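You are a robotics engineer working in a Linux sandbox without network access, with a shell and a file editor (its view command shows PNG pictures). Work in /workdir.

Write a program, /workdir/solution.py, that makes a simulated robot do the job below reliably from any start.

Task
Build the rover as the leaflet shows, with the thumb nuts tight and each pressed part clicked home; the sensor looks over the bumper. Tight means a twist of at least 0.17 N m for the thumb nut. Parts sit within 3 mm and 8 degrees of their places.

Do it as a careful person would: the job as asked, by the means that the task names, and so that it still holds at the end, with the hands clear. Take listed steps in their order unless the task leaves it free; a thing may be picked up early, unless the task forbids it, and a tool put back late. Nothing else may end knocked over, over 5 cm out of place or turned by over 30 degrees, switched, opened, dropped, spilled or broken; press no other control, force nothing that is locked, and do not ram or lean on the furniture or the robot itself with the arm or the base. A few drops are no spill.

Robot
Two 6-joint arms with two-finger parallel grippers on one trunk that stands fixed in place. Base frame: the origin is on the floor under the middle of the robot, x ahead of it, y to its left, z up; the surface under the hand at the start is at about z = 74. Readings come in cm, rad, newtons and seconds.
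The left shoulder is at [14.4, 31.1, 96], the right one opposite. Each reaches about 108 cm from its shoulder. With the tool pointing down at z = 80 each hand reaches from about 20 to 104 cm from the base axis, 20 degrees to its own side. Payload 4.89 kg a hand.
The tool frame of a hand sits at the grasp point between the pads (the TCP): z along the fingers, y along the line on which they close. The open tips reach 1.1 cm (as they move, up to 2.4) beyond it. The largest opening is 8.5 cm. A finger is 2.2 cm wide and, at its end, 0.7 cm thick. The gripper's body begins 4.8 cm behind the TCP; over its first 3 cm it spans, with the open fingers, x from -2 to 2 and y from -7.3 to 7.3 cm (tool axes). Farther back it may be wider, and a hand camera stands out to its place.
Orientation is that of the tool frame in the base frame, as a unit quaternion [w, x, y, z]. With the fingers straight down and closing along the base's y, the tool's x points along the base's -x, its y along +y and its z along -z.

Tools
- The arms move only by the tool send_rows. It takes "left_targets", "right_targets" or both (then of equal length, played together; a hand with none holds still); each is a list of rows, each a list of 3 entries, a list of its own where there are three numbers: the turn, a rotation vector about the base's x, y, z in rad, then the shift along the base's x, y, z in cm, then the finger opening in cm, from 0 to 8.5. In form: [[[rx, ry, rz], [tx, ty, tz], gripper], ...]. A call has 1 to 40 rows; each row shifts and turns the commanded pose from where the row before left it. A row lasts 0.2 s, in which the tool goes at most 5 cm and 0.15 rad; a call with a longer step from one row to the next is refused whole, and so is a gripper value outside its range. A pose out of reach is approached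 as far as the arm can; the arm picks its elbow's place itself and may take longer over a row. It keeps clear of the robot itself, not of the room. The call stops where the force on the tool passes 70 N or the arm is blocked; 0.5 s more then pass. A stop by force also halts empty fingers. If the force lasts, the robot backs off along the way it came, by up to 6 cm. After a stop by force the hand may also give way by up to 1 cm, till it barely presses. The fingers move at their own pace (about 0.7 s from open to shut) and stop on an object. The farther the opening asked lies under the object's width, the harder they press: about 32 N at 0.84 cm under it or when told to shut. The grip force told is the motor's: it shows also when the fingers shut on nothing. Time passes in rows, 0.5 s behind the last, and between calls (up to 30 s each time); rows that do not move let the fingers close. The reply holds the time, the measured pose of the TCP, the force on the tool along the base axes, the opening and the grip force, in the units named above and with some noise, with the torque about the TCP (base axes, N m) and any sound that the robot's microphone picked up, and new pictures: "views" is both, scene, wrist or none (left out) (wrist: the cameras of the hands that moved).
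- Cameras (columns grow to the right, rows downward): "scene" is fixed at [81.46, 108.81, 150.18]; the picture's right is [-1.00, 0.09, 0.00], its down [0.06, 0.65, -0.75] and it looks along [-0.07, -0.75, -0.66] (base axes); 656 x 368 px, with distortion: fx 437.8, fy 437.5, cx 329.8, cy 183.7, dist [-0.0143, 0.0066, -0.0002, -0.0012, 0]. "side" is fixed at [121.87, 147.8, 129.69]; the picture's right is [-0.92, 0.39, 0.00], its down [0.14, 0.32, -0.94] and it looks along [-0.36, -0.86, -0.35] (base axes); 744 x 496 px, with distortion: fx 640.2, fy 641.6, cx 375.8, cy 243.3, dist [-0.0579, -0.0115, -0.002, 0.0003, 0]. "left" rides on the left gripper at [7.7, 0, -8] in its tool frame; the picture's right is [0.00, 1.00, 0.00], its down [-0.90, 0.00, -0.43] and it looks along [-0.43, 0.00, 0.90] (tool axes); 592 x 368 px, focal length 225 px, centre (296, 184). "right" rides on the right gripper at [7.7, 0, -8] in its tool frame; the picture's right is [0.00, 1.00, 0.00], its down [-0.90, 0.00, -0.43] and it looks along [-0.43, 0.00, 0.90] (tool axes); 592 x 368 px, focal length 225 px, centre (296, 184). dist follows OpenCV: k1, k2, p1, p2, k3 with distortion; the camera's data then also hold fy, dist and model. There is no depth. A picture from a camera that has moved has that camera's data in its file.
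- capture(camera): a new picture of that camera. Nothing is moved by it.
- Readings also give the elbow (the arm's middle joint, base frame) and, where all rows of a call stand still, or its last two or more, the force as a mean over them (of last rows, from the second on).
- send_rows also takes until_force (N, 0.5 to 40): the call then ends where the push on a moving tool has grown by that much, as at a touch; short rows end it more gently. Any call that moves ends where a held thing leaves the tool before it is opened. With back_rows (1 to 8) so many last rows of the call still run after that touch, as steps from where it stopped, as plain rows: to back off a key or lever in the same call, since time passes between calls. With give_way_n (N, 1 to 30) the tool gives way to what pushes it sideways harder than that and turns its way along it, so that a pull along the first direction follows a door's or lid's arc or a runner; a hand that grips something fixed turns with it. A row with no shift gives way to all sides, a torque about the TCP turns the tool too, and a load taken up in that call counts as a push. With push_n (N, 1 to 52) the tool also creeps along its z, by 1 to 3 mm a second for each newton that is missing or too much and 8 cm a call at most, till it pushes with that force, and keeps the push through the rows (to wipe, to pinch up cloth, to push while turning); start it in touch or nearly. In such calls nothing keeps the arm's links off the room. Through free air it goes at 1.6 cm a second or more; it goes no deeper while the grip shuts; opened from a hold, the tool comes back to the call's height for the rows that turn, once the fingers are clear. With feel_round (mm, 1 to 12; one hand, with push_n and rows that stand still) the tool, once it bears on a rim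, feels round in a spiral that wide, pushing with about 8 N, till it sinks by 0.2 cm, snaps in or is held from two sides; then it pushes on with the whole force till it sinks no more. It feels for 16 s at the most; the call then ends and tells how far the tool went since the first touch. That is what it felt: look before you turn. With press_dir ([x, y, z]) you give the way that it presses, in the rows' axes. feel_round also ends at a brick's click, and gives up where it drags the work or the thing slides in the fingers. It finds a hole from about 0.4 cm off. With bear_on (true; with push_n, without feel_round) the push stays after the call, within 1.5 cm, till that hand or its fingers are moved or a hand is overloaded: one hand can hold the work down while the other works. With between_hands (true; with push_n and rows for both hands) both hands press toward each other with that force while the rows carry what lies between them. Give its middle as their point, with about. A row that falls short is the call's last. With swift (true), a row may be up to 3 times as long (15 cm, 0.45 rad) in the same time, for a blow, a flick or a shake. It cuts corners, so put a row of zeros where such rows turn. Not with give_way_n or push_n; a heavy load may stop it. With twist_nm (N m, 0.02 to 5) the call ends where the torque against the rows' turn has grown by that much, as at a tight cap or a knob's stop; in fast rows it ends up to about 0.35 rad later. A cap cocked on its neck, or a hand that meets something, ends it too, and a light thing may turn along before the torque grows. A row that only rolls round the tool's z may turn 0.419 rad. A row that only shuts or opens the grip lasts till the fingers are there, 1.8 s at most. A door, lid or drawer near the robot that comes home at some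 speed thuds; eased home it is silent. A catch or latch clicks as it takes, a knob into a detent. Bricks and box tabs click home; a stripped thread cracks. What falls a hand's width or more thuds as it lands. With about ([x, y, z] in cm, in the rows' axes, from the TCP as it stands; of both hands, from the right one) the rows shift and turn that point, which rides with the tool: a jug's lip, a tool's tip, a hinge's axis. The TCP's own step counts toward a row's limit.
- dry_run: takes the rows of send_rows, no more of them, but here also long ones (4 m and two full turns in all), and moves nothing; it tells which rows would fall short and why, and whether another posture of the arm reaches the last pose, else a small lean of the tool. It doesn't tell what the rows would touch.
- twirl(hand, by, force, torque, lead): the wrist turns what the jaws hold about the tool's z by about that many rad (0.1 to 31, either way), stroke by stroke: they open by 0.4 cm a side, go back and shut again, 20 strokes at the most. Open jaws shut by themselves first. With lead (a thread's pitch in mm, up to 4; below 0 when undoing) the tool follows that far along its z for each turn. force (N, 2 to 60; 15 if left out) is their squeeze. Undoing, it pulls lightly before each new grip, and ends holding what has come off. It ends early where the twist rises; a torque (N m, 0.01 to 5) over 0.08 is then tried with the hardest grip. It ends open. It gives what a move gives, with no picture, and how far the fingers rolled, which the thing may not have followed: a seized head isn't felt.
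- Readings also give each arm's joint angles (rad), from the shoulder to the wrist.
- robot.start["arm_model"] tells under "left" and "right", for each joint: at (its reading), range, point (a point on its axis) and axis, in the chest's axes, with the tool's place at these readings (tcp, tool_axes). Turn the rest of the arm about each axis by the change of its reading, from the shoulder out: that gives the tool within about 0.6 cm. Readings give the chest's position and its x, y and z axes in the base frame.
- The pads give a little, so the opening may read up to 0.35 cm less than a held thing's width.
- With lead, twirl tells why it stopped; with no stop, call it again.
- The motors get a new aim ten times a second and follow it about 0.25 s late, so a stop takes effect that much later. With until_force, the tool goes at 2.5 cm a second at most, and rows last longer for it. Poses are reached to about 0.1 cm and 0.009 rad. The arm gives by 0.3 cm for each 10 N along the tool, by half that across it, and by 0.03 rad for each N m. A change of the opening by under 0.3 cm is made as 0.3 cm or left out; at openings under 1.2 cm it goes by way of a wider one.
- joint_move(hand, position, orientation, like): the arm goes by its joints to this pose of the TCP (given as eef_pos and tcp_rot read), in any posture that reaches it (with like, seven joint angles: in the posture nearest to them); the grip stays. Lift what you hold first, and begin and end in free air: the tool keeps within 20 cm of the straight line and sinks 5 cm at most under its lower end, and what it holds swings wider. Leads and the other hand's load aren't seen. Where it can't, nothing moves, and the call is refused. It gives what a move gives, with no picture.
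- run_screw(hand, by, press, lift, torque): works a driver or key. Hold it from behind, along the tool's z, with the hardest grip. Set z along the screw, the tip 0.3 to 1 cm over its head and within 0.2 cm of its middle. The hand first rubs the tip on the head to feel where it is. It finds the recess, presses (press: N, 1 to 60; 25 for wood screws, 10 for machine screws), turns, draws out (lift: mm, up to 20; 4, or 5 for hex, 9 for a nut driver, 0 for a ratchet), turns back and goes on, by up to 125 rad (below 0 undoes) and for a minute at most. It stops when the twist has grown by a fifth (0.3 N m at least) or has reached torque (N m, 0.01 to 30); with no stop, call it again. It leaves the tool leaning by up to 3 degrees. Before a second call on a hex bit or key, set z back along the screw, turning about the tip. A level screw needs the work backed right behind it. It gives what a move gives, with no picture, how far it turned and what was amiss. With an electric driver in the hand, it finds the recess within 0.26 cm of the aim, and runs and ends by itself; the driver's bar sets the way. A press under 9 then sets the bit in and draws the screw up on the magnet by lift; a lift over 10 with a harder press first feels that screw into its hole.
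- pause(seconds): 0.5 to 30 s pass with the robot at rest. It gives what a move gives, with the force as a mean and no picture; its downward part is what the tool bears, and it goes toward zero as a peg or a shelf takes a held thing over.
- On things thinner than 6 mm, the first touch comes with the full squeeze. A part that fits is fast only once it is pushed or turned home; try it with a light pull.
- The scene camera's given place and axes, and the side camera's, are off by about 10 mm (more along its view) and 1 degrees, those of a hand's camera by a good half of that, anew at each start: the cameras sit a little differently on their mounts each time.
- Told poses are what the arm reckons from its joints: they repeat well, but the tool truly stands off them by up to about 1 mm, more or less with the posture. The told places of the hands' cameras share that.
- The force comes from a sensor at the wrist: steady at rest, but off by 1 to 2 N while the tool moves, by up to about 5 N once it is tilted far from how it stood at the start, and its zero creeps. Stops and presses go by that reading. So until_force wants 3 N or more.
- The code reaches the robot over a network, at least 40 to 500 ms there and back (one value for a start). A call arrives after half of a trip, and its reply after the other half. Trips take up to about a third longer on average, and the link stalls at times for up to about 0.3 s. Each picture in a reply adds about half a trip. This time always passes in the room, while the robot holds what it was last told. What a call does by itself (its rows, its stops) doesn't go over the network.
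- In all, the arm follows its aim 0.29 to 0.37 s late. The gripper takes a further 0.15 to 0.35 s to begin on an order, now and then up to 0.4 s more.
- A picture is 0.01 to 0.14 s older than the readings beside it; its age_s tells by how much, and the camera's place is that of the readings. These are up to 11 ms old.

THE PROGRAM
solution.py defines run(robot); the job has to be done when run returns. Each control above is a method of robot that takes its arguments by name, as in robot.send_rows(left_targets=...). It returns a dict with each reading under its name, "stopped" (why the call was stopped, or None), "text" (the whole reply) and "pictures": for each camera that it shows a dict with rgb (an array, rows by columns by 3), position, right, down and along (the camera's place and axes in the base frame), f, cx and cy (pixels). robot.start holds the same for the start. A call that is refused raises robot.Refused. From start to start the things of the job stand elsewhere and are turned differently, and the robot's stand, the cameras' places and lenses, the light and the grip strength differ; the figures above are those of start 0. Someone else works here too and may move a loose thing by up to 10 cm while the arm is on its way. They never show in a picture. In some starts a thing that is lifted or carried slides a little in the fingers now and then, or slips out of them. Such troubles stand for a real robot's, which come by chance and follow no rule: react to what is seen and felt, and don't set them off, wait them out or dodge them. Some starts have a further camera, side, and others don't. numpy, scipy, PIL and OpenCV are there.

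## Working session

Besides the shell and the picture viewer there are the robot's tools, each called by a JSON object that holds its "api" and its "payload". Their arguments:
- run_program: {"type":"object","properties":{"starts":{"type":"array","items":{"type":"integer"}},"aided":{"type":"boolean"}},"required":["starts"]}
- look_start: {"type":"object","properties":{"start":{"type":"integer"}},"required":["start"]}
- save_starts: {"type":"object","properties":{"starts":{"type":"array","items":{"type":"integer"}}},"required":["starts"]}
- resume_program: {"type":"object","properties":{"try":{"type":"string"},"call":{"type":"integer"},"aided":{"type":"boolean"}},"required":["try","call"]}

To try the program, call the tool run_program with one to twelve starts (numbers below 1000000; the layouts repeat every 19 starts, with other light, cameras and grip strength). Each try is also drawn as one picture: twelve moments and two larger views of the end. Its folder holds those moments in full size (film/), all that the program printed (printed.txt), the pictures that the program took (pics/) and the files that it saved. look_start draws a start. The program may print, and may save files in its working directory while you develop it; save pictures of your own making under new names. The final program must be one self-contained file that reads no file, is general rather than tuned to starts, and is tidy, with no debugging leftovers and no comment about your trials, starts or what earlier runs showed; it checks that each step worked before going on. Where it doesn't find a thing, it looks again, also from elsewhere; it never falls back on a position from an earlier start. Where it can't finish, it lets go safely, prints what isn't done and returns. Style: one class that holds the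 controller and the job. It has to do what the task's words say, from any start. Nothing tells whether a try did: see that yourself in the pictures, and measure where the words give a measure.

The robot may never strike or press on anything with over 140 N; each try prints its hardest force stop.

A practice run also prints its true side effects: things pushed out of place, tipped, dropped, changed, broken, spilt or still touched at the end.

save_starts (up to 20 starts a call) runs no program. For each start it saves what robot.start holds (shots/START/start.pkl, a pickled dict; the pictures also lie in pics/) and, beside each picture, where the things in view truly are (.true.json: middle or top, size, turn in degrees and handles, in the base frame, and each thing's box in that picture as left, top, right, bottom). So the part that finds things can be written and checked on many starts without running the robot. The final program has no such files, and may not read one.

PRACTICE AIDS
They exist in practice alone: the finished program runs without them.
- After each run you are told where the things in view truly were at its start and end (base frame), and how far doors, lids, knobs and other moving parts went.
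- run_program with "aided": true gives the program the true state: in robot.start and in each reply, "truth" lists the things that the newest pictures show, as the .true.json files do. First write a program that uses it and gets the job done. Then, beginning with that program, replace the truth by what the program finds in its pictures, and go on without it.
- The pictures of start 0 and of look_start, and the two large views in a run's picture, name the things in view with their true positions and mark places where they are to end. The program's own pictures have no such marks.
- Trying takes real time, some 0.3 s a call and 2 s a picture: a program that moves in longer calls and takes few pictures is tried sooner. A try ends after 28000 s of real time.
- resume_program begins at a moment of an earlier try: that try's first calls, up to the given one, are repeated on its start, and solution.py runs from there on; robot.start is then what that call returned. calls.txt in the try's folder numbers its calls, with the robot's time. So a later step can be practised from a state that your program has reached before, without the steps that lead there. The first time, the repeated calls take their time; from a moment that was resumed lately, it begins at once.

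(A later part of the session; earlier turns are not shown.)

```bash
cd /workdir; wc -l src/*.py dev/*.py; cat src/a_geo.py src/b_parts.py
```

```text
   188 src/a_geo.py
   124 src/b_parts.py
   385 src/c_vision.py
   202 src/d_arm.py
   558 src/f_job.py
    28 dev/ba0.py
    68 dev/base.py
     8 dev/build.py
    20 dev/c1.py
    36 dev/c2.py
    32 dev/c3.py
    10 dev/c4.py
    25 dev/c5.py
    13 dev/c6.py
     9 dev/c7.py
     7 dev/c8.py
   140 dev/core.py
     9 dev/d1.py
    17 dev/d2.py
    25 dev/d3.py
    56 dev/dims.py
    22 dev/e1.py
    29 dev/e2.py
    34 dev/e3.py
    10 dev/e4.py
    24 dev/g1.py
    22 dev/g2.py
    14 dev/geo.py
    69 dev/hooks.py
    16 dev/kin0.py
    33 dev/lib.py
    79 dev/models_dev.py
    16 dev/mont.py
    28 dev/ortho.py
    18 dev/sh.py
   140 dev/track.py
  2514 total
"""Builds the practice rover with the left hand; the right hand backs it while the wheels go on.

Lengths are in cm and angles in rad. Poses are 4 x 4 transforms in the robot's base frame.
Each part is a union of coloured convex solids. That model is matched to the pictures of the
hand camera, first by its colours and then by its edges, and it also serves to plan grips.
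"""
from functools import lru_cache
from itertools import product
from types import SimpleNamespace as Record

import cv2
import numpy as np
from scipy.spatial.transform import Rotation

X, Y, Z = np.eye(3)
TURN = 2 * np.pi
TABLE_HEIGHT = 74.0


# ------------------------------------------------------------------------------------ frames

def unit(vector):
    return np.asarray(vector, float) / np.linalg.norm(vector)


def frame(shift=(0, 0, 0), turn=(0, 0, 0)):
    """Transform from a shift and a rotation vector."""
    pose = np.eye(4)
    pose[:3, :3] = Rotation.from_rotvec(np.asarray(turn, float)).as_matrix()
    pose[:3, 3] = shift
    return pose


def upright(x, y, z, yaw=0.0):
    return frame((x, y, z), yaw * Z)


def inverse(pose):
    result = np.eye(4)
    result[:3, :3] = pose[:3, :3].T
    result[:3, 3] = -pose[:3, 3] @ pose[:3, :3]
    return result


def apply(pose, points):
    return np.asarray(points, float) @ pose[:3, :3].T + pose[:3, 3]


def shifted(pose, shift):
    result = pose.copy()
    result[:3, 3] += shift
    return result


def turn_of(pose):
    return Rotation.from_matrix(pose[:3, :3]).as_rotvec()


def turn_between(a, b):
    """The shortest rotation vector that takes direction a to direction b."""
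    axis = np.cross(a, b)
    sine = np.linalg.norm(axis)
    return axis * np.arctan2(sine, np.dot(a, b)) / max(sine, 1e-9)


def distance(a, b):
    return float(np.linalg.norm(a[:3, 3] - b[:3, 3]))


def heading(vector):
    return float(np.arctan2(vector[1], vector[0]))


def along(angle):
    return np.array([np.cos(angle), np.sin(angle), 0.0])


def wrap(angle, period=TURN):
    return (angle + period / 2) % period - period / 2


# ------------------------------------------------------------------------------------ shapes

def outline(width, depth, radius):
    """Corners of a rectangle with rounded corners."""
    points = []
    for k, (sx, sy) in enumerate(((1, 1), (-1, 1), (-1, -1), (1, -1))):
        for a in (k + np.linspace(0, 1, 5 if radius else 1)) * TURN / 4:
            points.append((sx * (width / 2 - radius) + radius * np.cos(a),
                           sy * (depth / 2 - radius) + radius * np.sin(a)))
    return np.array(points)


def span(limits):
    return (-limits, limits) if np.isscalar(limits) else limits


def block(colour, x, y, z, radius=0.0, bevel=0.0):
    """Box within the limits (one number means plus and minus), with round corners and a bevel."""
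    x, y, z = span(x), span(y), span(z)
    rings = []
    for height, inset in [(z[0], 0), (z[1] - bevel, 0)] + [(z[1], bevel)] * (bevel > 0):
        ring = outline(np.ptp(x) - 2 * inset, np.ptp(y) - 2 * inset, radius and radius - inset)
        rings.append(np.c_[ring + [np.mean(x), np.mean(y)], np.full(len(ring), height)])
    return colour, np.array(rings)


def turned(colour, profile, at=(0, 0, 0), axis=2, sides=20):
    """Solid of revolution from (height, radius) pairs along one of the axes."""
    a = np.arange(sides) * TURN / sides
    rings = np.array([np.c_[r * np.cos(a), r * np.sin(a), np.full(sides, h)] for h, r in profile])
    return colour, np.roll(rings, axis + 1, axis=2) + at


def peg(colour, x, y, z, radius, bevel=0.1):
    profile = [(z[0], radius), (z[1] - bevel, radius), (z[1], radius - bevel)]
    return turned(colour, profile, (x, y, 0), sides=12)


def spot(colour, x, y, z, radius):
    return turned(colour, [(z, radius), (z + 0.004, radius)], (x, y, 0), sides=16)


def moved(pose, solid):
    return solid[0], apply(pose, solid[1])


def make_shape(*solids):
    """Planes (for rays and distances) and edges (for fitting) of a union of convex solids."""
    planes, ends, faces, owner, first = [], [], [], [], [0]
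    for index, (_, rings) in enumerate(solids):
        m, n, _ = rings.shape
        after = np.roll(rings, -1, axis=1)
        caps = [np.cross(rings[i] - rings[i, 0], after[i] - rings[i, 0]).sum(0) for i in (0, -1)]
        normal = np.vstack([np.cross(after[1:] - rings[:-1], rings[1:] - after[:-1]).reshape(-1, 3), caps])
        point = np.vstack([rings[:-1].reshape(-1, 3), rings[0, 0], rings[-1, 0]])
        normal /= np.linalg.norm(normal, axis=1, keepdims=True)
        normal *= np.sign((normal * (point - rings.mean((0, 1)))).sum(1))[:, None]
        side = first[-1] + np.arange((m - 1) * n).reshape(m - 1, n)
        stack = np.vstack([np.full(n, side.max() + 1), side, np.full(n, side.max() + 2)])
        planes.append(np.c_[normal, (normal * point).sum(1)])
        ends += [np.stack([rings, after], 2).reshape(-1, 2, 3),
                 np.stack([rings[:-1], rings[1:]], 2).reshape(-1, 2, 3)]
        faces += [np.c_[stack[:-1].ravel(), stack[1:].ravel()],
                  np.c_[side.ravel(), np.roll(side, 1, axis=1).ravel()]]
        owner += [index] * ((2 * m - 1) * n)
        first.append(first[-1] + len(normal))
    planes, ends, faces = np.vstack(planes), np.vstack(ends), np.vstack(faces)
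    middles = np.array([rings.mean((0, 1)) for _, rings in solids])
    radii = [np.linalg.norm(rings - middle, axis=2).max() for (_, rings), middle in zip(solids, middles)]
    low, high = ends.min((0, 1)), ends.max((0, 1))
    return Record(rings=[rings for _, rings in solids], planes=planes, first=first, ends=ends, faces=faces, owner=np.array(owner),
                  sharp=np.prod(planes[faces, :3], axis=1).sum(1) < 0.5,
                  colours=np.array([colour for colour, _ in solids]), middles=middles, radii=np.array(radii),
                  corners=np.array(list(product(*zip(low, high)))), middle=(low + high) / 2,
                  radius=np.linalg.norm(high - low) / 2)


def cast(shape, origin, rays):
    """Distance, solid and plane of the first hit of each unit ray (inf, -1, -1 for a miss)."""
    depth = np.full(len(rays), np.inf)
    solid, plane = np.full((2, len(rays)), -1)
    toward = shape.middles - origin
    near = (toward ** 2).sum(1) - (rays @ toward.T) ** 2 < shape.radii ** 2
    room = shape.planes[:, 3] - shape.planes[:, :3] @ origin
    for k in np.flatnonzero(near.any(0)):
        which, own = np.flatnonzero(near[:, k]), slice(*shape.first[k:k + 2])
        slope = rays[which] @ shape.planes[own, :3].T + 1e-12
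        run = room[own] / slope
        entries = np.where(slope < 0, run, -np.inf)
        entry = entries.max(1)
        hit = (entry > 0) & (entry < np.where(slope > 0, run, np.inf).min(1)) & (entry < depth[which])
        which = which[hit]
        depth[which], solid[which], plane[which] = entry[hit], k, own.start + entries[hit].argmax(1)
    return depth, solid, plane


def room_around(thing, points, enough):
    """How far the nearest of the points keeps from the thing, up to the room that is enough."""
    shape = thing.shape
    points = apply(inverse(thing.pose), points)
    points = points[((points > shape.corners[0] - enough) & (points < shape.corners[-1] + enough)).all(1)]
    if not len(points):
        return enough
    outside = points @ shape.planes[:, :3].T - shape.planes[:, 3]
    return min(enough, np.maximum.reduceat(outside, shape.first[:-1], axis=1).min())


# ------------------------------------------------------------------------------------ the parts

BLUE, BLACK, GREY, YELLOW, ORANGE, RED, GREEN, PURPLE, TEAL, WOOD, BRASS, PAPER = range(12)
SIDES = (-1, 1)
STUDS = ((-4.6, -4.6), (4.6, -4.6), (0.0, 8.2))
DECK_Y, DECK_RISER = 1.7, 1.6
RACK_SLOTS = ((-2.75, 0, 3.62), (2.75, 0, 3.62))


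def chassis_solids():
    """The origin lies on the table under the axle; the front is toward -y."""
    yield block(GREY, 5.95, (-8.68, 9.37), (1.22, 1.5))
    yield block(BLACK, 5.7, 1.25, (1.5, 1.65))
    yield block(BLACK, 0.52, 1.63, (1.5, 2.85))
    for x, y in STUDS:
        yield peg(GREY, x, y, (1.5, 6.93), 0.23)
    for s in SIDES:
        yield peg(GREY, 3.0 * s, -7.5, (1.5, 2.68), 0.29)
        yield block(BLACK, (5.7 * s, 5.95 * s), 1.25, (1.5, 2.1))
        yield block(BLACK, 1.08, (1.27 * s, 1.63 * s), (1.5, 2.36))
        yield block(BLACK, (3.63 * s, 3.88 * s), (2.63, 6.79), (1.5, 2.28))
        for y in (2.63, 6.54):
            yield block(BLACK, (1.44 * s, 3.63 * s), (y, y + 0.25), (1.5, 2.28))
        for t in SIDES:
            yield block(BLACK, (3.43 * s, 5.65 * s), (1.27 * t, 1.64 * t), (1.5, 2.66))
            for x in (3.27, 5.49):
                yield block(BLACK, (x * s, (x + 0.26) * s), (1.64 * t, 2.13 * t), (1.5, 2.18))


def rack_solids():
    yield block(WOOD, 5.5, 4.0, (0, 0.6))
    for (x, _, _), s in product(RACK_SLOTS, SIDES):
        yield block(WOOD, (x + s, x + 1.35 * s), 1.65, (0.6, 1.7))
        yield block(WOOD, (x - 1, x + 1), (1.85 * s, 2.2 * s), (0.6, 1.25))


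def wheel_solids():
    """The axle runs along x, with the cap toward +x."""
    return [turned(colour, [(x0, r), (x1, r)], axis=0, sides=28) for colour, x0, x1, r in (
        (BLACK, -0.85, 0.85, 2.8), (GREY, -0.86, 0.86, 2.2), (ORANGE, 0.86, 0.88, 0.9), (BLACK, -0.87, -0.86, 0.26))]


SHAPES = {
    'chassis': make_shape(*chassis_solids()),
    'motor': make_shape(
        block(YELLOW, (-0.63, 1.52), 1.2, (0, 2.4)),
        *[turned(colour, [(x0, r), (x1, r)], 1.2 * Z, axis=0) for colour, x0, x1, r in (
            (BLACK, -3.4, -3.08, 1.18), (GREY, -3.08, -0.63, 1.2),
            (BRASS, 1.52, 2.17, 0.5), (GREY, 2.17, 3.35, 0.2))]),
    'clip': make_shape(
        block(ORANGE, 0.9, 2.09, (2.73, 3.1)),
        *[block(ORANGE, 0.9, (1.74 * s, 2.09 * s), (0, 2.73)) for s in SIDES]),
    'wheel': make_shape(*wheel_solids()),
    'rack': make_shape(*rack_solids()),
    'full rack': make_shape(
        *rack_solids(), *[moved(frame(slot), solid) for slot in RACK_SLOTS for solid in wheel_solids()[:2]]),
    'bumper': make_shape(block(RED, 5.58, 1.1, (0, 2.2), 0.5)),
    'battery': make_shape(
        block(GREEN, 3.45, 1.67, (0, 2.2), 0.4, 0.2),
        block(GREY, 2.15, 1.17, (2.2, 2.204)),
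        *[block(GREEN, (x - 0.33, x + 0.33), 0.67, (2.204, 2.208)) for x in (-1.05, 0, 1.05)]),
    'spacer': make_shape(turned(GREY, [(0, 0.8), (3.6, 0.8)]), spot(BLACK, 0, 0, 3.6, 0.29)),
    'deck': make_shape(
        block(PURPLE, 5.8, 7.8, (0, 0.4), 0.8),
        block(BLACK, 2.0, (-0.3, 0.9), (0.4, 1.47), bevel=0.1),
        block(BLACK, 1.1, (-6.8, -6.2), (0.4, 1.25), bevel=0.1),
        peg(GREY, -4.2, 5.7, (0.4, 1.3), 0.6), peg(BRASS, 4.2, 5.7, (0.4, 1.33), 0.28),
        *[spot(BLACK, x, y - DECK_Y, 0.4, 0.32) for x, y in STUDS]),
    'nut': make_shape(turned(BRASS, [(0, 1.22), (1.2, 1.22)]), spot(BLACK, 0, 0, 1.2, 0.25)),
    'sensor': make_shape(
        block(TEAL, 2.1, 0.8, (0, 2.8), 0.3),
        *[turned(colour, [(y0, r), (y1, r)], (1.15 * s, 0, 1.82), axis=1, sides=16) for s in SIDES
          for colour, y0, y1, r in ((GREY, -1.3, -0.8, 0.75), (BLACK, -1.305, -1.3, 0.59))]),
    'controller': make_shape(
        block(GREY, 2.8, 2.38, (0, 2.08), 0.27), block(BLACK, 2.18, (-0.19, 1.97), (2.08, 2.084)),
        *[spot(colour, x, -1.31, 2.08, 0.37) for colour, x in ((GREEN, -1.4), (BLACK, 0), (RED, 1.4))]),
    'antenna': make_shape(
        turned(BRASS, [(0, 1.05), (1.04, 1.05)]),
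        turned(BLACK, [(1.04, 0.72), (3.26, 0.72), (3.78, 0.43)], sides=16),
        turned(BLACK, [(3.78, 0.43), (7.47, 0.33), (7.6, 0.2)], sides=16)),
    'beacon': make_shape(
        turned(BLACK, [(0, 1.14), (1.0, 1.14)]),
        turned(ORANGE, [(1.0, 1.09), (2.33, 1.09), (3.07, 0.88), (3.3, 0.3)])),
    'leaflet': make_shape(moved(frame(0.55 * Z, -0.51 * X), block(PAPER, 21.0, (0, 1.0), (0, 29.7)))),
}


def make_thing(kind, pose):
    return Record(kind=kind, shape=SHAPES[kind], pose=pose, lost=False)


def among(thing, things):
    return any(thing is other for other in things)


def joined(things):
    """The things as one body, in the frame of the first."""
    home = inverse(things[0].pose)
    solids = [moved(home @ thing.pose, solid) for thing in things for solid in zip(thing.shape.colours, thing.shape.rings)]
    return Record(kind=things[0].kind, shape=make_shape(*solids), pose=things[0].pose)


def finger_tip(gap):
    """How far the finger tips reach beyond the TCP at this opening."""
    return np.sqrt(5.61 ** 2 - (gap / 2 - 0.6) ** 2) - 3.16


def finger_solids(gap):
    half, tip = gap / 2, finger_tip(gap)
    root = tip - 3.75
    for s in SIDES:
        yield block(BLACK, 1.1, (half * s, (half + 0.7) * s), (root, tip))
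        yield block(BLACK, 0.75, ((half + 0.7) * s, (half + 1.25) * s), (root, tip - 0.8))
        yield BLACK, np.array([block(BLACK, x, (inner * s, outer * s), (z, z))[1][0] for x, inner, outer, z in (
            (1.75, half, half + 1.7, root), (1.75, half * 0.9, half + 3.2, root - 1.4))])
        yield BLACK, np.array([block(BLACK, x, (inner * s, outer * s), (z, z))[1][0] for x, inner, outer, z in (
            (1.9, half * 0.9, half + 3.2, root - 1.4), (1.9, 0.5, 6 + 0.16 * gap, -8.5))])


@lru_cache(maxsize=None)
def finger_shape(gap):
    return make_shape(*finger_solids(gap), block(BLACK, 2.0, 4.0, (-9.5, -4.8)))
```

```bash
cd /workdir; cat src/c_vision.py
```

```text
# ------------------------------------------------------------------------------------ pictures

LENS = frame((7.7, 0, -8))
LENS[:3, :3] = np.array([[0, 1, 0], [-0.9018, 0, -0.4322], [-0.4322, 0, 0.9018]]).T
TABLE_RGB = np.array([115, 152, 195])
# Each colour with its ranges of hue (degrees), saturation and brightness.
COLOUR_RANGES = (
    (BLUE, (198, 228), (0.27, 0.8), (0.27, 9)), (BLACK, (0, 360), (-1, 9), (-1, 0.33)),
    (GREY, (0, 360), (-1, 0.23), (0.33, 9)), (PAPER, (0, 360), (-1, 0.23), (0.33, 9)),
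    (YELLOW, (40, 70), (0.45, 9), (0.3, 9)), (ORANGE, (9, 37), (0.42, 9), (0.25, 9)),
    (RED, (342, 368), (0.4, 9), (0.18, 9)), (GREEN, (120, 167), (0.35, 9), (0.17, 9)),
    (TEAL, (167, 196), (0.4, 9), (0.17, 9)), (PURPLE, (243, 285), (0.3, 9), (0.22, 9)),
    (WOOD, (25, 52), (0.22, 0.7), (0.22, 9)), (BRASS, (35, 110), (0.2, 9), (0.18, 9)),
    (BRASS, (0, 360), (-1, 0.25), (0.93, 9)))


def tints_of(rgb):
    """For each pixel and colour, how well they agree, from 0 to 255."""
    def band(offset, limits, softness):
        return np.uint8(255 * np.clip(0.5 + (np.ptp(limits) / 2 - abs(offset)) / softness, 0, 1))

    level = np.arange(256) / 255
    hue, saturation, value = cv2.split(cv2.cvtColor(np.uint8(np.minimum(rgb / 1.3, 255)), cv2.COLOR_RGB2HSV_FULL))
    tints = np.zeros((PAPER + 1,) + hue.shape, np.uint8)
    for colour, hues, saturations, values in COLOUR_RANGES:
        any_hue = np.ptp(hues) == 360
        tints[colour] = np.maximum(tints[colour], np.minimum.reduce([
            cv2.LUT(hue, band(wrap(360 * level - np.mean(hues), 360) * (not any_hue), hues, 8)),
            cv2.LUT(saturation, band(level - np.mean(saturations), saturations, 0.16)),
            cv2.LUT(value, band(1.3 * level - np.mean(values), values, 0.14))]))
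    return tints


def balanced(rgb):
    """The picture scaled so that the table top has its usual colour."""
    hue, saturation, value = cv2.split(cv2.cvtColor(rgb[::4, ::4], cv2.COLOR_RGB2HSV))
    table = (hue > 95) & (hue < 118) & (saturation > 50) & (value > 70)
    gain = TABLE_RGB / np.median(rgb[::4, ::4][table], axis=0) if table.sum() > 200 else 1
    return (rgb * gain).astype(np.float32)


def make_view(picture, mount, gap):
    """A hand camera's picture; mount corrects its told frame."""
    told = frame(picture['position'])
    axes = np.array([picture['right'], picture['down'], picture['along']], float).T
    told[:3, :3] = Rotation.from_matrix(axes).as_matrix()
    rgb = balanced(np.ascontiguousarray(picture['rgb']))
    tool = told @ inverse(LENS)
    return Record(told=told, tool=tool, pose=told @ mount, focal=float(picture['f']), size=np.array(rgb.shape[1::-1]),
                  centre=np.array([picture['cx'], picture['cy']]) - 0.5, rgb=rgb, tints=tints_of(rgb),
                  opponent=rgb @ np.array([[.3, .5, -.17], [.59, -.42, -.33], [.11, -.08, .5]], np.float32),
                  fingers=Record(kind='fingers', shape=finger_shape(round(gap, 1)), pose=tool))


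def project(view, points):
    seen = apply(inverse(view.pose), points)
    return seen[..., :2] / np.maximum(seen[..., 2:], 0.1) * view.focal + view.centre


def rays_of(view, pixels):
    rays = np.c_[(pixels - view.centre) / view.focal, np.ones(len(pixels))]
    return (rays / np.linalg.norm(rays, axis=1, keepdims=True)) @ view.pose[:3, :3].T


def at_height(view, pixels, z):
    rays, eye = rays_of(view, pixels), view.pose[:3, 3]
    return eye + rays * (z - eye[2]) / np.minimum(rays[:, 2:], -1e-3)


def within(view, pixels, margin):
    return ((pixels > margin) & (pixels < view.size - 1 - margin)).all(-1)


def trace(view, pixels, things):
    """What the rays of the pixels meet first: its distance, index, solid, colour and normal."""
    rays, eye, n = rays_of(view, pixels), view.pose[:3, 3], len(pixels)
    met = Record(depth=np.full(n, np.inf), index=np.full(n, -1), solid=np.full(n, -1),
                 colour=np.full(n, BLUE), normal=np.zeros((n, 3)))
    for k, thing in enumerate(things):
        shape, axes = thing.shape, thing.pose[:3, :3]
        toward = apply(thing.pose, shape.middle) - eye
        near = np.flatnonzero(toward @ toward - (rays @ toward) ** 2 < shape.radius ** 2)
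        if len(near):
            depth, solid, plane = cast(shape, (eye - thing.pose[:3, 3]) @ axes, rays[near] @ axes)
            hit = depth < met.depth[near]
            near, solid = near[hit], solid[hit]
            met.depth[near], met.index[near], met.solid[near] = depth[hit], k, solid
            met.colour[near], met.normal[near] = shape.colours[solid], shape.planes[plane[hit], :3] @ axes.T
    return met


def tint(view, colours, pixels):
    """How well (0 to 1) the pixels agree with the colours."""
    u, v = np.moveaxis(np.clip(np.rint(pixels), 0, view.size - 1).astype(int), -1, 0)
    return view.tints[colours, v, u] / 255


# ------------------------------------------------------------------------------------ fitting by edges

def expected_edges(view, thing, others):
    """Points on the edges of the thing that the view should show, with their normals."""
    shape = thing.shape
    eye = apply(inverse(thing.pose), view.pose[:3, 3])
    facing = (shape.planes[:, :3] @ eye > shape.planes[:, 3])[shape.faces]
    rim = facing[:, 0] != facing[:, 1]
    edge = np.flatnonzero(rim | (facing.all(1) & shape.sharp))
    ends = project(view, apply(thing.pose, shape.ends[edge]))
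    length = np.linalg.norm(ends[:, 1] - ends[:, 0], axis=1) + 1e-6
    run = np.cumsum(np.minimum(length, 700))
    marks = np.arange(0, run[-1], 2.5)
    k = np.searchsorted(run, marks)
    edge, share = edge[k], (run[k] - marks) / np.minimum(length[k], 700)
    points = apply(thing.pose, shape.ends[edge, 1] + share[:, None] * (shape.ends[edge, 0] - shape.ends[edge, 1]))
    pixels = project(view, points)
    normal = (ends[k, 1] - ends[k, 0])[:, ::-1] * [1, -1] / length[k, None]
    middle = project(view, apply(thing.pose, shape.middles[shape.owner[edge]]))
    normal *= np.where(((pixels - middle) * normal).sum(1) < 0, -1, 1)[:, None]
    things = [thing, view.fingers] + [other for other in others if other is not thing]
    inner, outer = (trace(view, pixels + 0.6 * s * normal, things) for s in SIDES)
    inner_own, outer_own = ((met.index == 0) & (met.solid == shape.owner[edge]) for met in (inner, outer))
    behind = outer.depth > np.linalg.norm(points - view.pose[:3, 3], axis=1) - 0.15
    alike = inner.colour == outer.colour
    keep = (within(view, pixels, 4) & inner_own & np.where(rim[edge], behind, outer_own)
            & ~(alike & ((inner.normal * outer.normal).sum(1) > 0.6)))
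    return Record(view=view, points=points[keep], pixels=pixels[keep], normal=normal[keep],
                  inner=inner.colour[keep], outer=outer.colour[keep], trust=np.where(alike[keep], 0.35, 1.0))


def search_edges(edges, reach):
    """Rate each half pixel along the normals as the place of the edge."""
    steps = np.arange(-reach - 2, reach + 2.1, 0.5)
    normal = edges.normal[:, None]
    line = edges.pixels[:, None] + steps[:, None] * normal
    profile = sum(cv2.remap(edges.view.opponent, (line + k * normal[..., ::-1] * [1, -1]).astype(np.float32), None,
                            cv2.INTER_LINEAR, borderMode=cv2.BORDER_REPLICATE) for k in (-1, 0, 1)) / 6
    step = np.linalg.norm(profile[:, 3:-1] + profile[:, 4:] - profile[:, 1:-3] - profile[:, :-4], axis=2)
    before, here, after = step[:, :-2], step[:, 1:-1], step[:, 2:]
    peak = (here > before) & (here >= after)
    strongest = cv2.dilate(here, np.ones((1, 11), np.uint8))
    line = line[:, 3:-3]
    colours = ((0.25 + 0.75 * tint(edges.view, edges.inner[:, None], line - 2 * normal))
               * (0.5 + 0.5 * tint(edges.view, edges.outer[:, None], line + 2 * normal)))
    edges.place = steps[3:-3] + peak * 0.25 * (after - before) / np.maximum(2 * here - before - after, 1e-3)
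    edges.score = peak * colours * here ** 2 / (here ** 2 + 12 ** 2) * (here / (strongest + 1e-3)) ** 0.7


def edge_gradient(edges, origin):
    """Shift of the points along their normals for a step of the frame origin and of the camera."""
    view = edges.view
    seen = apply(inverse(view.pose), edges.points)
    slant = (edges.normal * seen[:, :2]).sum(1) / seen[:, 2]
    by_camera = np.c_[edges.normal, -slant] * view.focal / seen[:, 2:]
    by_thing = by_camera @ view.pose[:3, :3].T @ origin[:3, :3]
    return np.c_[by_thing, np.cross(apply(inverse(origin), edges.points), by_thing),
                 -by_camera, -np.cross(seen, by_camera)]


def gather_edges(thing, views, others, origin, blur):
    """The edge candidates of a thing in all views, or None where it doesn't show."""
    found = [expected_edges(view, thing, others) for view in views if in_sight(view, thing)]
    found = [edges for edges in found if len(edges.points)]
    if not found:
        return None
    for edges in found:
        search_edges(edges, max(2, round(2.5 * blur)))
        edges.gradient = edge_gradient(edges, origin)
    return Record(**{name: np.concatenate([getattr(edges, name) for edges in found])
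                     for name in ('place', 'score', 'trust', 'gradient')})


def fit(things, views, others, freedom, blurs=(3, 1.5, 0.8), axes=None, calibrate=False):
    """Move the things till their edges lie on those in the views, and note each one's support.

    freedom tells how far they may be off along and about the axes (the base's if left out),
    blurs how far in pixels in each round. With calibrate the camera's mount is fitted too.
    """
    origins = [frame(apply(thing.pose, thing.shape.middle)) if axes is None else axes for thing in things]
    stiffness = (np.r_[np.tile(freedom, len(things)), calibrate * np.repeat([0.7, 0.02], 3)] + 1e-6) ** -2
    total = np.zeros(len(stiffness))
    for blur in blurs:
        gathered = [gather_edges(thing, views, others, origin, blur) for thing, origin in zip(things, origins)]
        step = np.zeros(len(stiffness))
        for _ in range(5):
            matrix, pull = np.diag(stiffness), -stiffness * (total + step)
            for k, (thing, edges) in enumerate(zip(things, gathered)):
                thing.support = 0.0
                if edges is not None:
                    own = np.r_[6 * k:6 * k + 6, -6:0]
                    gaps = edges.place - (edges.gradient @ step[own])[:, None]
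                    weights = edges.score * np.exp(-0.5 * (gaps / blur) ** 2)
                    best = np.arange(len(gaps)), weights.argmax(1)
                    weighted = edges.gradient.T * (weights[best] * edges.trust)
                    matrix[np.ix_(own, own)] += weighted @ edges.gradient
                    pull[own] += weighted @ gaps[best]
                    thing.support = np.average(weights[best], weights=edges.trust)
            step += np.linalg.solve(matrix, pull)
        total += step
        steps = [frame(*twist) for twist in step.reshape(-1, 2, 3)]
        for k, thing in enumerate(things):
            thing.pose = origins[k] @ steps[k] @ inverse(origins[k]) @ thing.pose
            origins[k] = origins[k] @ steps[k]
        for view in views if calibrate else ():
            view.pose = view.pose @ steps[-1]


# ------------------------------------------------------------------------------------ finding by colours

# For each kind: its most telling colour, that colour's height and area, and the turn after which
# it looks the same again (0 for round things).
SIGNS = {
    'chassis': (BLACK, 2.0, 45, TURN), 'deck': (PURPLE, 2.0, 170, TURN), 'full rack': (WOOD, 0.6, 60, np.pi),
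    'bumper': (RED, 1.5, 30, np.pi), 'battery': (GREEN, 1.5, 18, np.pi), 'controller': (GREY, 1.5, 22, TURN),
    'sensor': (TEAL, 1.8, 10, TURN), 'motor': (YELLOW, 1.5, 7, TURN), 'beacon': (ORANGE, 2.3, 5, 0),
    'clip': (ORANGE, 2.5, 10, np.pi), 'antenna': (BLACK, 3.5, 4, 0), 'nut': (BRASS, 0.9, 5, 0),
    'spacer': (GREY, 2.0, 5, 0), 'wheel': (BLACK, 2.8, 12, TURN)}
ON_TABLE = np.array([1, 1, 0, 0, 0, 0.3])


def pixel_box(view, thing, margin=0):
    pixels = project(view, apply(thing.pose, thing.shape.corners))
    return (np.clip(pixels.min(0) - margin, 0, view.size - 1).astype(int),
            np.clip(pixels.max(0) + margin, 0, view.size - 1).astype(int))


def in_sight(view, thing):
    low, high = pixel_box(view, thing)
    return (high > low).all() and apply(inverse(view.pose) @ thing.pose, thing.shape.middle)[2] > 2


def covered(view, things):
    """Mask of the pixels that these things take up, with a small margin."""
    mask = np.zeros(view.size[::-1], np.uint8)
    for thing in things:
        for rings in thing.shape.rings:
            points = apply(thing.pose, rings.reshape(-1, 3))
            ahead = apply(inverse(view.pose), points)[:, 2] > 0.5
            if ahead.sum() > 2:
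                cv2.fillConvexPoly(mask, cv2.convexHull(np.int32(project(view, points[ahead]))), 1)
    return cv2.dilate(mask, np.ones((5, 5), np.uint8)) > 0


def template(view, thing):
    """Points on the thing as the view should show it, with colour and weight, and points around it."""
    corners = project(view, apply(thing.pose, thing.shape.corners))
    step = max(1.0, np.sqrt(np.prod(np.ptp(corners, axis=0))) / 26)
    low, high = corners.min(0) - 3 * step, corners.max(0) + 3 * step
    grid = np.stack(np.meshgrid(*[np.arange(a, b, max(step, (b - a) / 80)) for a, b in zip(low, high)]), -1)
    pixels = grid.reshape(-1, 2)
    met = trace(view, pixels, [thing])
    inside = met.index == 0
    mask = np.uint8(inside.reshape(grid.shape[:2]))
    around = (cv2.dilate(mask, np.ones((5, 5), np.uint8)) > cv2.dilate(mask, cv2.getStructuringElement(
        cv2.MORPH_CROSS, (3, 3)))).ravel()
    depth = np.where(inside, met.depth, np.median(met.depth[inside]) if inside.any() else 1)
    points = view.pose[:3, 3] + rays_of(view, pixels) * depth[:, None]
    colours = met.colour[inside]
    weights = np.bincount(colours)[colours] ** -0.5
    return Record(points=points[inside], colours=colours, weights=weights / max(weights.sum(), 1e-6),
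                  around=points[around])


def showing(view, hidden, pixels):
    u, v = np.moveaxis(np.clip(pixels, 0, view.size - 1).astype(int), -1, 0)
    return within(view, pixels, 0) & ~hidden[v, u]


def likeness(view, hidden, pattern, shifts):
    """How much each shift of a template looks like it (at best 1), and the share of it that shows."""
    inside, around = (project(view, points + shifts[:, None]) for points in (pattern.points, pattern.around))
    weights, free = showing(view, hidden, inside) * pattern.weights, showing(view, hidden, around)
    agreement = (tint(view, pattern.colours, inside) * weights).sum(1) + 0.45 * (1 - weights.sum(1))
    clutter = np.where(free, 1 - tint(view, BLUE, around), 0.3).sum(1) / max(len(pattern.around), 1)
    return agreement - 0.6 * clutter, weights.sum(1)


def on_table(view, hidden, place, radius):
    """Whether enough table top shows around the place."""
    ring = [[*place[:2], TABLE_HEIGHT] + radius * along(a) for a in np.arange(16) * TURN / 16]
    pixels = project(view, ring)
    shown = showing(view, hidden, pixels)
    return tint(view, BLUE, pixels[shown]).sum() > 0.4 * max(shown.sum(), 4)


def square(reach, steps):
    return np.array(list(product(*[np.linspace(-reach, reach, steps)] * 2, [0])))


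def colour_patches(view, hidden, colour, height, area):
    """Where, at a height, lie the patches of a colour that could cover about this area (cm2)."""
    mask = np.uint8((cv2.blur(view.tints[colour], (3, 3)) > 140) & ~hidden)
    _, _, stats, middles = cv2.connectedComponentsWithStats(mask)
    places = at_height(view, middles[1:], TABLE_HEIGHT + height)
    away = np.linalg.norm(places - view.pose[:3, 3], axis=1)
    share = stats[1:, cv2.CC_STAT_AREA] * (away / view.focal) ** 2 / area
    return places[(away < 65) & (share > 0.15) & (share < 12)]


def best_match(view, hidden, kind, poses, reach):
    """The thing of this kind, within reach of one of the poses, that looks most like the view."""
    shifts = square(reach, 7)
    matches = [make_thing(kind, pose) for pose in poses]
    for thing in matches:
        scores, _ = likeness(view, hidden, template(view, thing), shifts)
        thing.pose, thing.likeness = shifted(thing.pose, shifts[scores.argmax()]), scores.max()
    return max(matches, key=lambda thing: thing.likeness)


def centre_of(thing):
    return apply(thing.pose, thing.shape.middle)


def spun(pose, angle, point):
    """The pose turned about the upright line through the point."""
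    return upright(*point, angle) @ frame(-np.asarray(point)) @ pose


def rate(thing, views, masks):
    """The thing's likeness over all views, the nearer ones counting more."""
    shifts = square(0.25, 3)
    total = weights = 0.0
    for view, hidden in zip(views, masks):
        if in_sight(view, thing):
            scores, shown = likeness(view, hidden, template(view, thing), shifts)
            weight = (shown[4] * 30 / distance(view.pose, thing.pose)) ** 2
            total, weights = total + weight * scores.max(), weights + weight
    return total / (weights + 0.03)


def match_near(view, hidden, kind, rest, place, known):
    """The best fits of a thing that rests in this way near the place: one for each way round."""
    shape, period = SHAPES[kind], SIGNS[kind][3] if rest[2, 2] > 0.9 else TURN
    centred = frame(-apply(rest, shape.middle) * [1, 1, 0]) @ rest
    poses = [upright(*place[:2], TABLE_HEIGHT, yaw) @ centred for yaw in np.arange(0, max(period, 0.1), TURN / 20)]
    rough = best_match(view, hidden, kind, poses, 0.55 * shape.radius)
    if rough.likeness < 0.25:
        return
    for half_turn in np.arange(0, max(period, 0.1), np.pi):
        angles = half_turn + (np.linspace(-0.16, 0.16, 5) if period else np.zeros(1))
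        thing = best_match(view, hidden, kind, [spun(rough.pose, a, centre_of(rough)) for a in angles],
                           0.15 * shape.radius)
        fit([thing], [view], known, ON_TABLE)
        yield thing


def find(kind, views, known, rests=(np.eye(4),)):
    """Things of a kind that the views show beside the known ones, the likeliest first."""
    colour, height, area, _ = SIGNS[kind]
    radius, found = SHAPES[kind].radius, []
    masks = [covered(view, known + [view.fingers]) for view in views]
    for view, hidden in zip(views, masks):
        for place in colour_patches(view, hidden, colour, height, area):
            settled = any(np.linalg.norm(place - centre_of(f)) < 0.7 * radius and f.likeness > 0.65 for f in found)
            if settled or not on_table(view, hidden, place, radius + 1):
                continue
            for thing in [t for rest in rests for t in match_near(view, hidden, kind, rest, place, known)]:
                thing.likeness = 0.6 * rate(thing, views, masks) + 0.5 * thing.support
                found.append(thing)
    kept = []
    for thing in sorted(found, key=lambda f: -f.likeness):
        if all(np.linalg.norm(centre_of(other) - centre_of(thing)) > max(0.8 * radius, 1.5) for other in kept):
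            kept.append(thing)
    return kept


def find_leaflet(views, known, near):
    """The leaflet, facing the robot: paper above a straight foot with table before and beside it."""
    widths = np.linspace(-19.5, 19.5, 9)
    face = [(x, 0.55 * z, z) for x, z in product(widths, (2, 7))]
    table = [(x, -1.5, 0) for x in widths] + [(23 * s, 1, 0) for s in SIDES]
    colours = np.repeat([PAPER, BLUE], [len(face), len(table)])
    weights = np.repeat([1, 1.5, 6], [len(face), len(widths), 2])
    masks = [covered(view, known + [view.fingers]) for view in views]
    pose = upright(*near[:2], TABLE_HEIGHT, heading(near) - TURN / 4)
    for shifts, angles in ((square(40, 41), np.linspace(-1.5, 1.5, 25)), (square(3, 9), np.linspace(-0.15, 0.15, 9))):
        scores = np.zeros((len(angles), len(shifts)))
        for (k, angle), (view, hidden) in product(enumerate(angles), zip(views, masks)):
            pixels = project(view, apply(pose @ frame(turn=angle * Z), face + table) + shifts[:, None])
            scores[k] += ((tint(view, colours, pixels) - 0.6) * showing(view, hidden, pixels)) @ weights
        k, n = np.unravel_index(scores.argmax(), scores.shape)
        pose = shifted(pose @ frame(turn=angles[k] * Z), shifts[n])
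    leaflet = make_thing('leaflet', pose)
    fit([leaflet], views, known, 2 * ON_TABLE, (8, 4, 2))
    return leaflet
```

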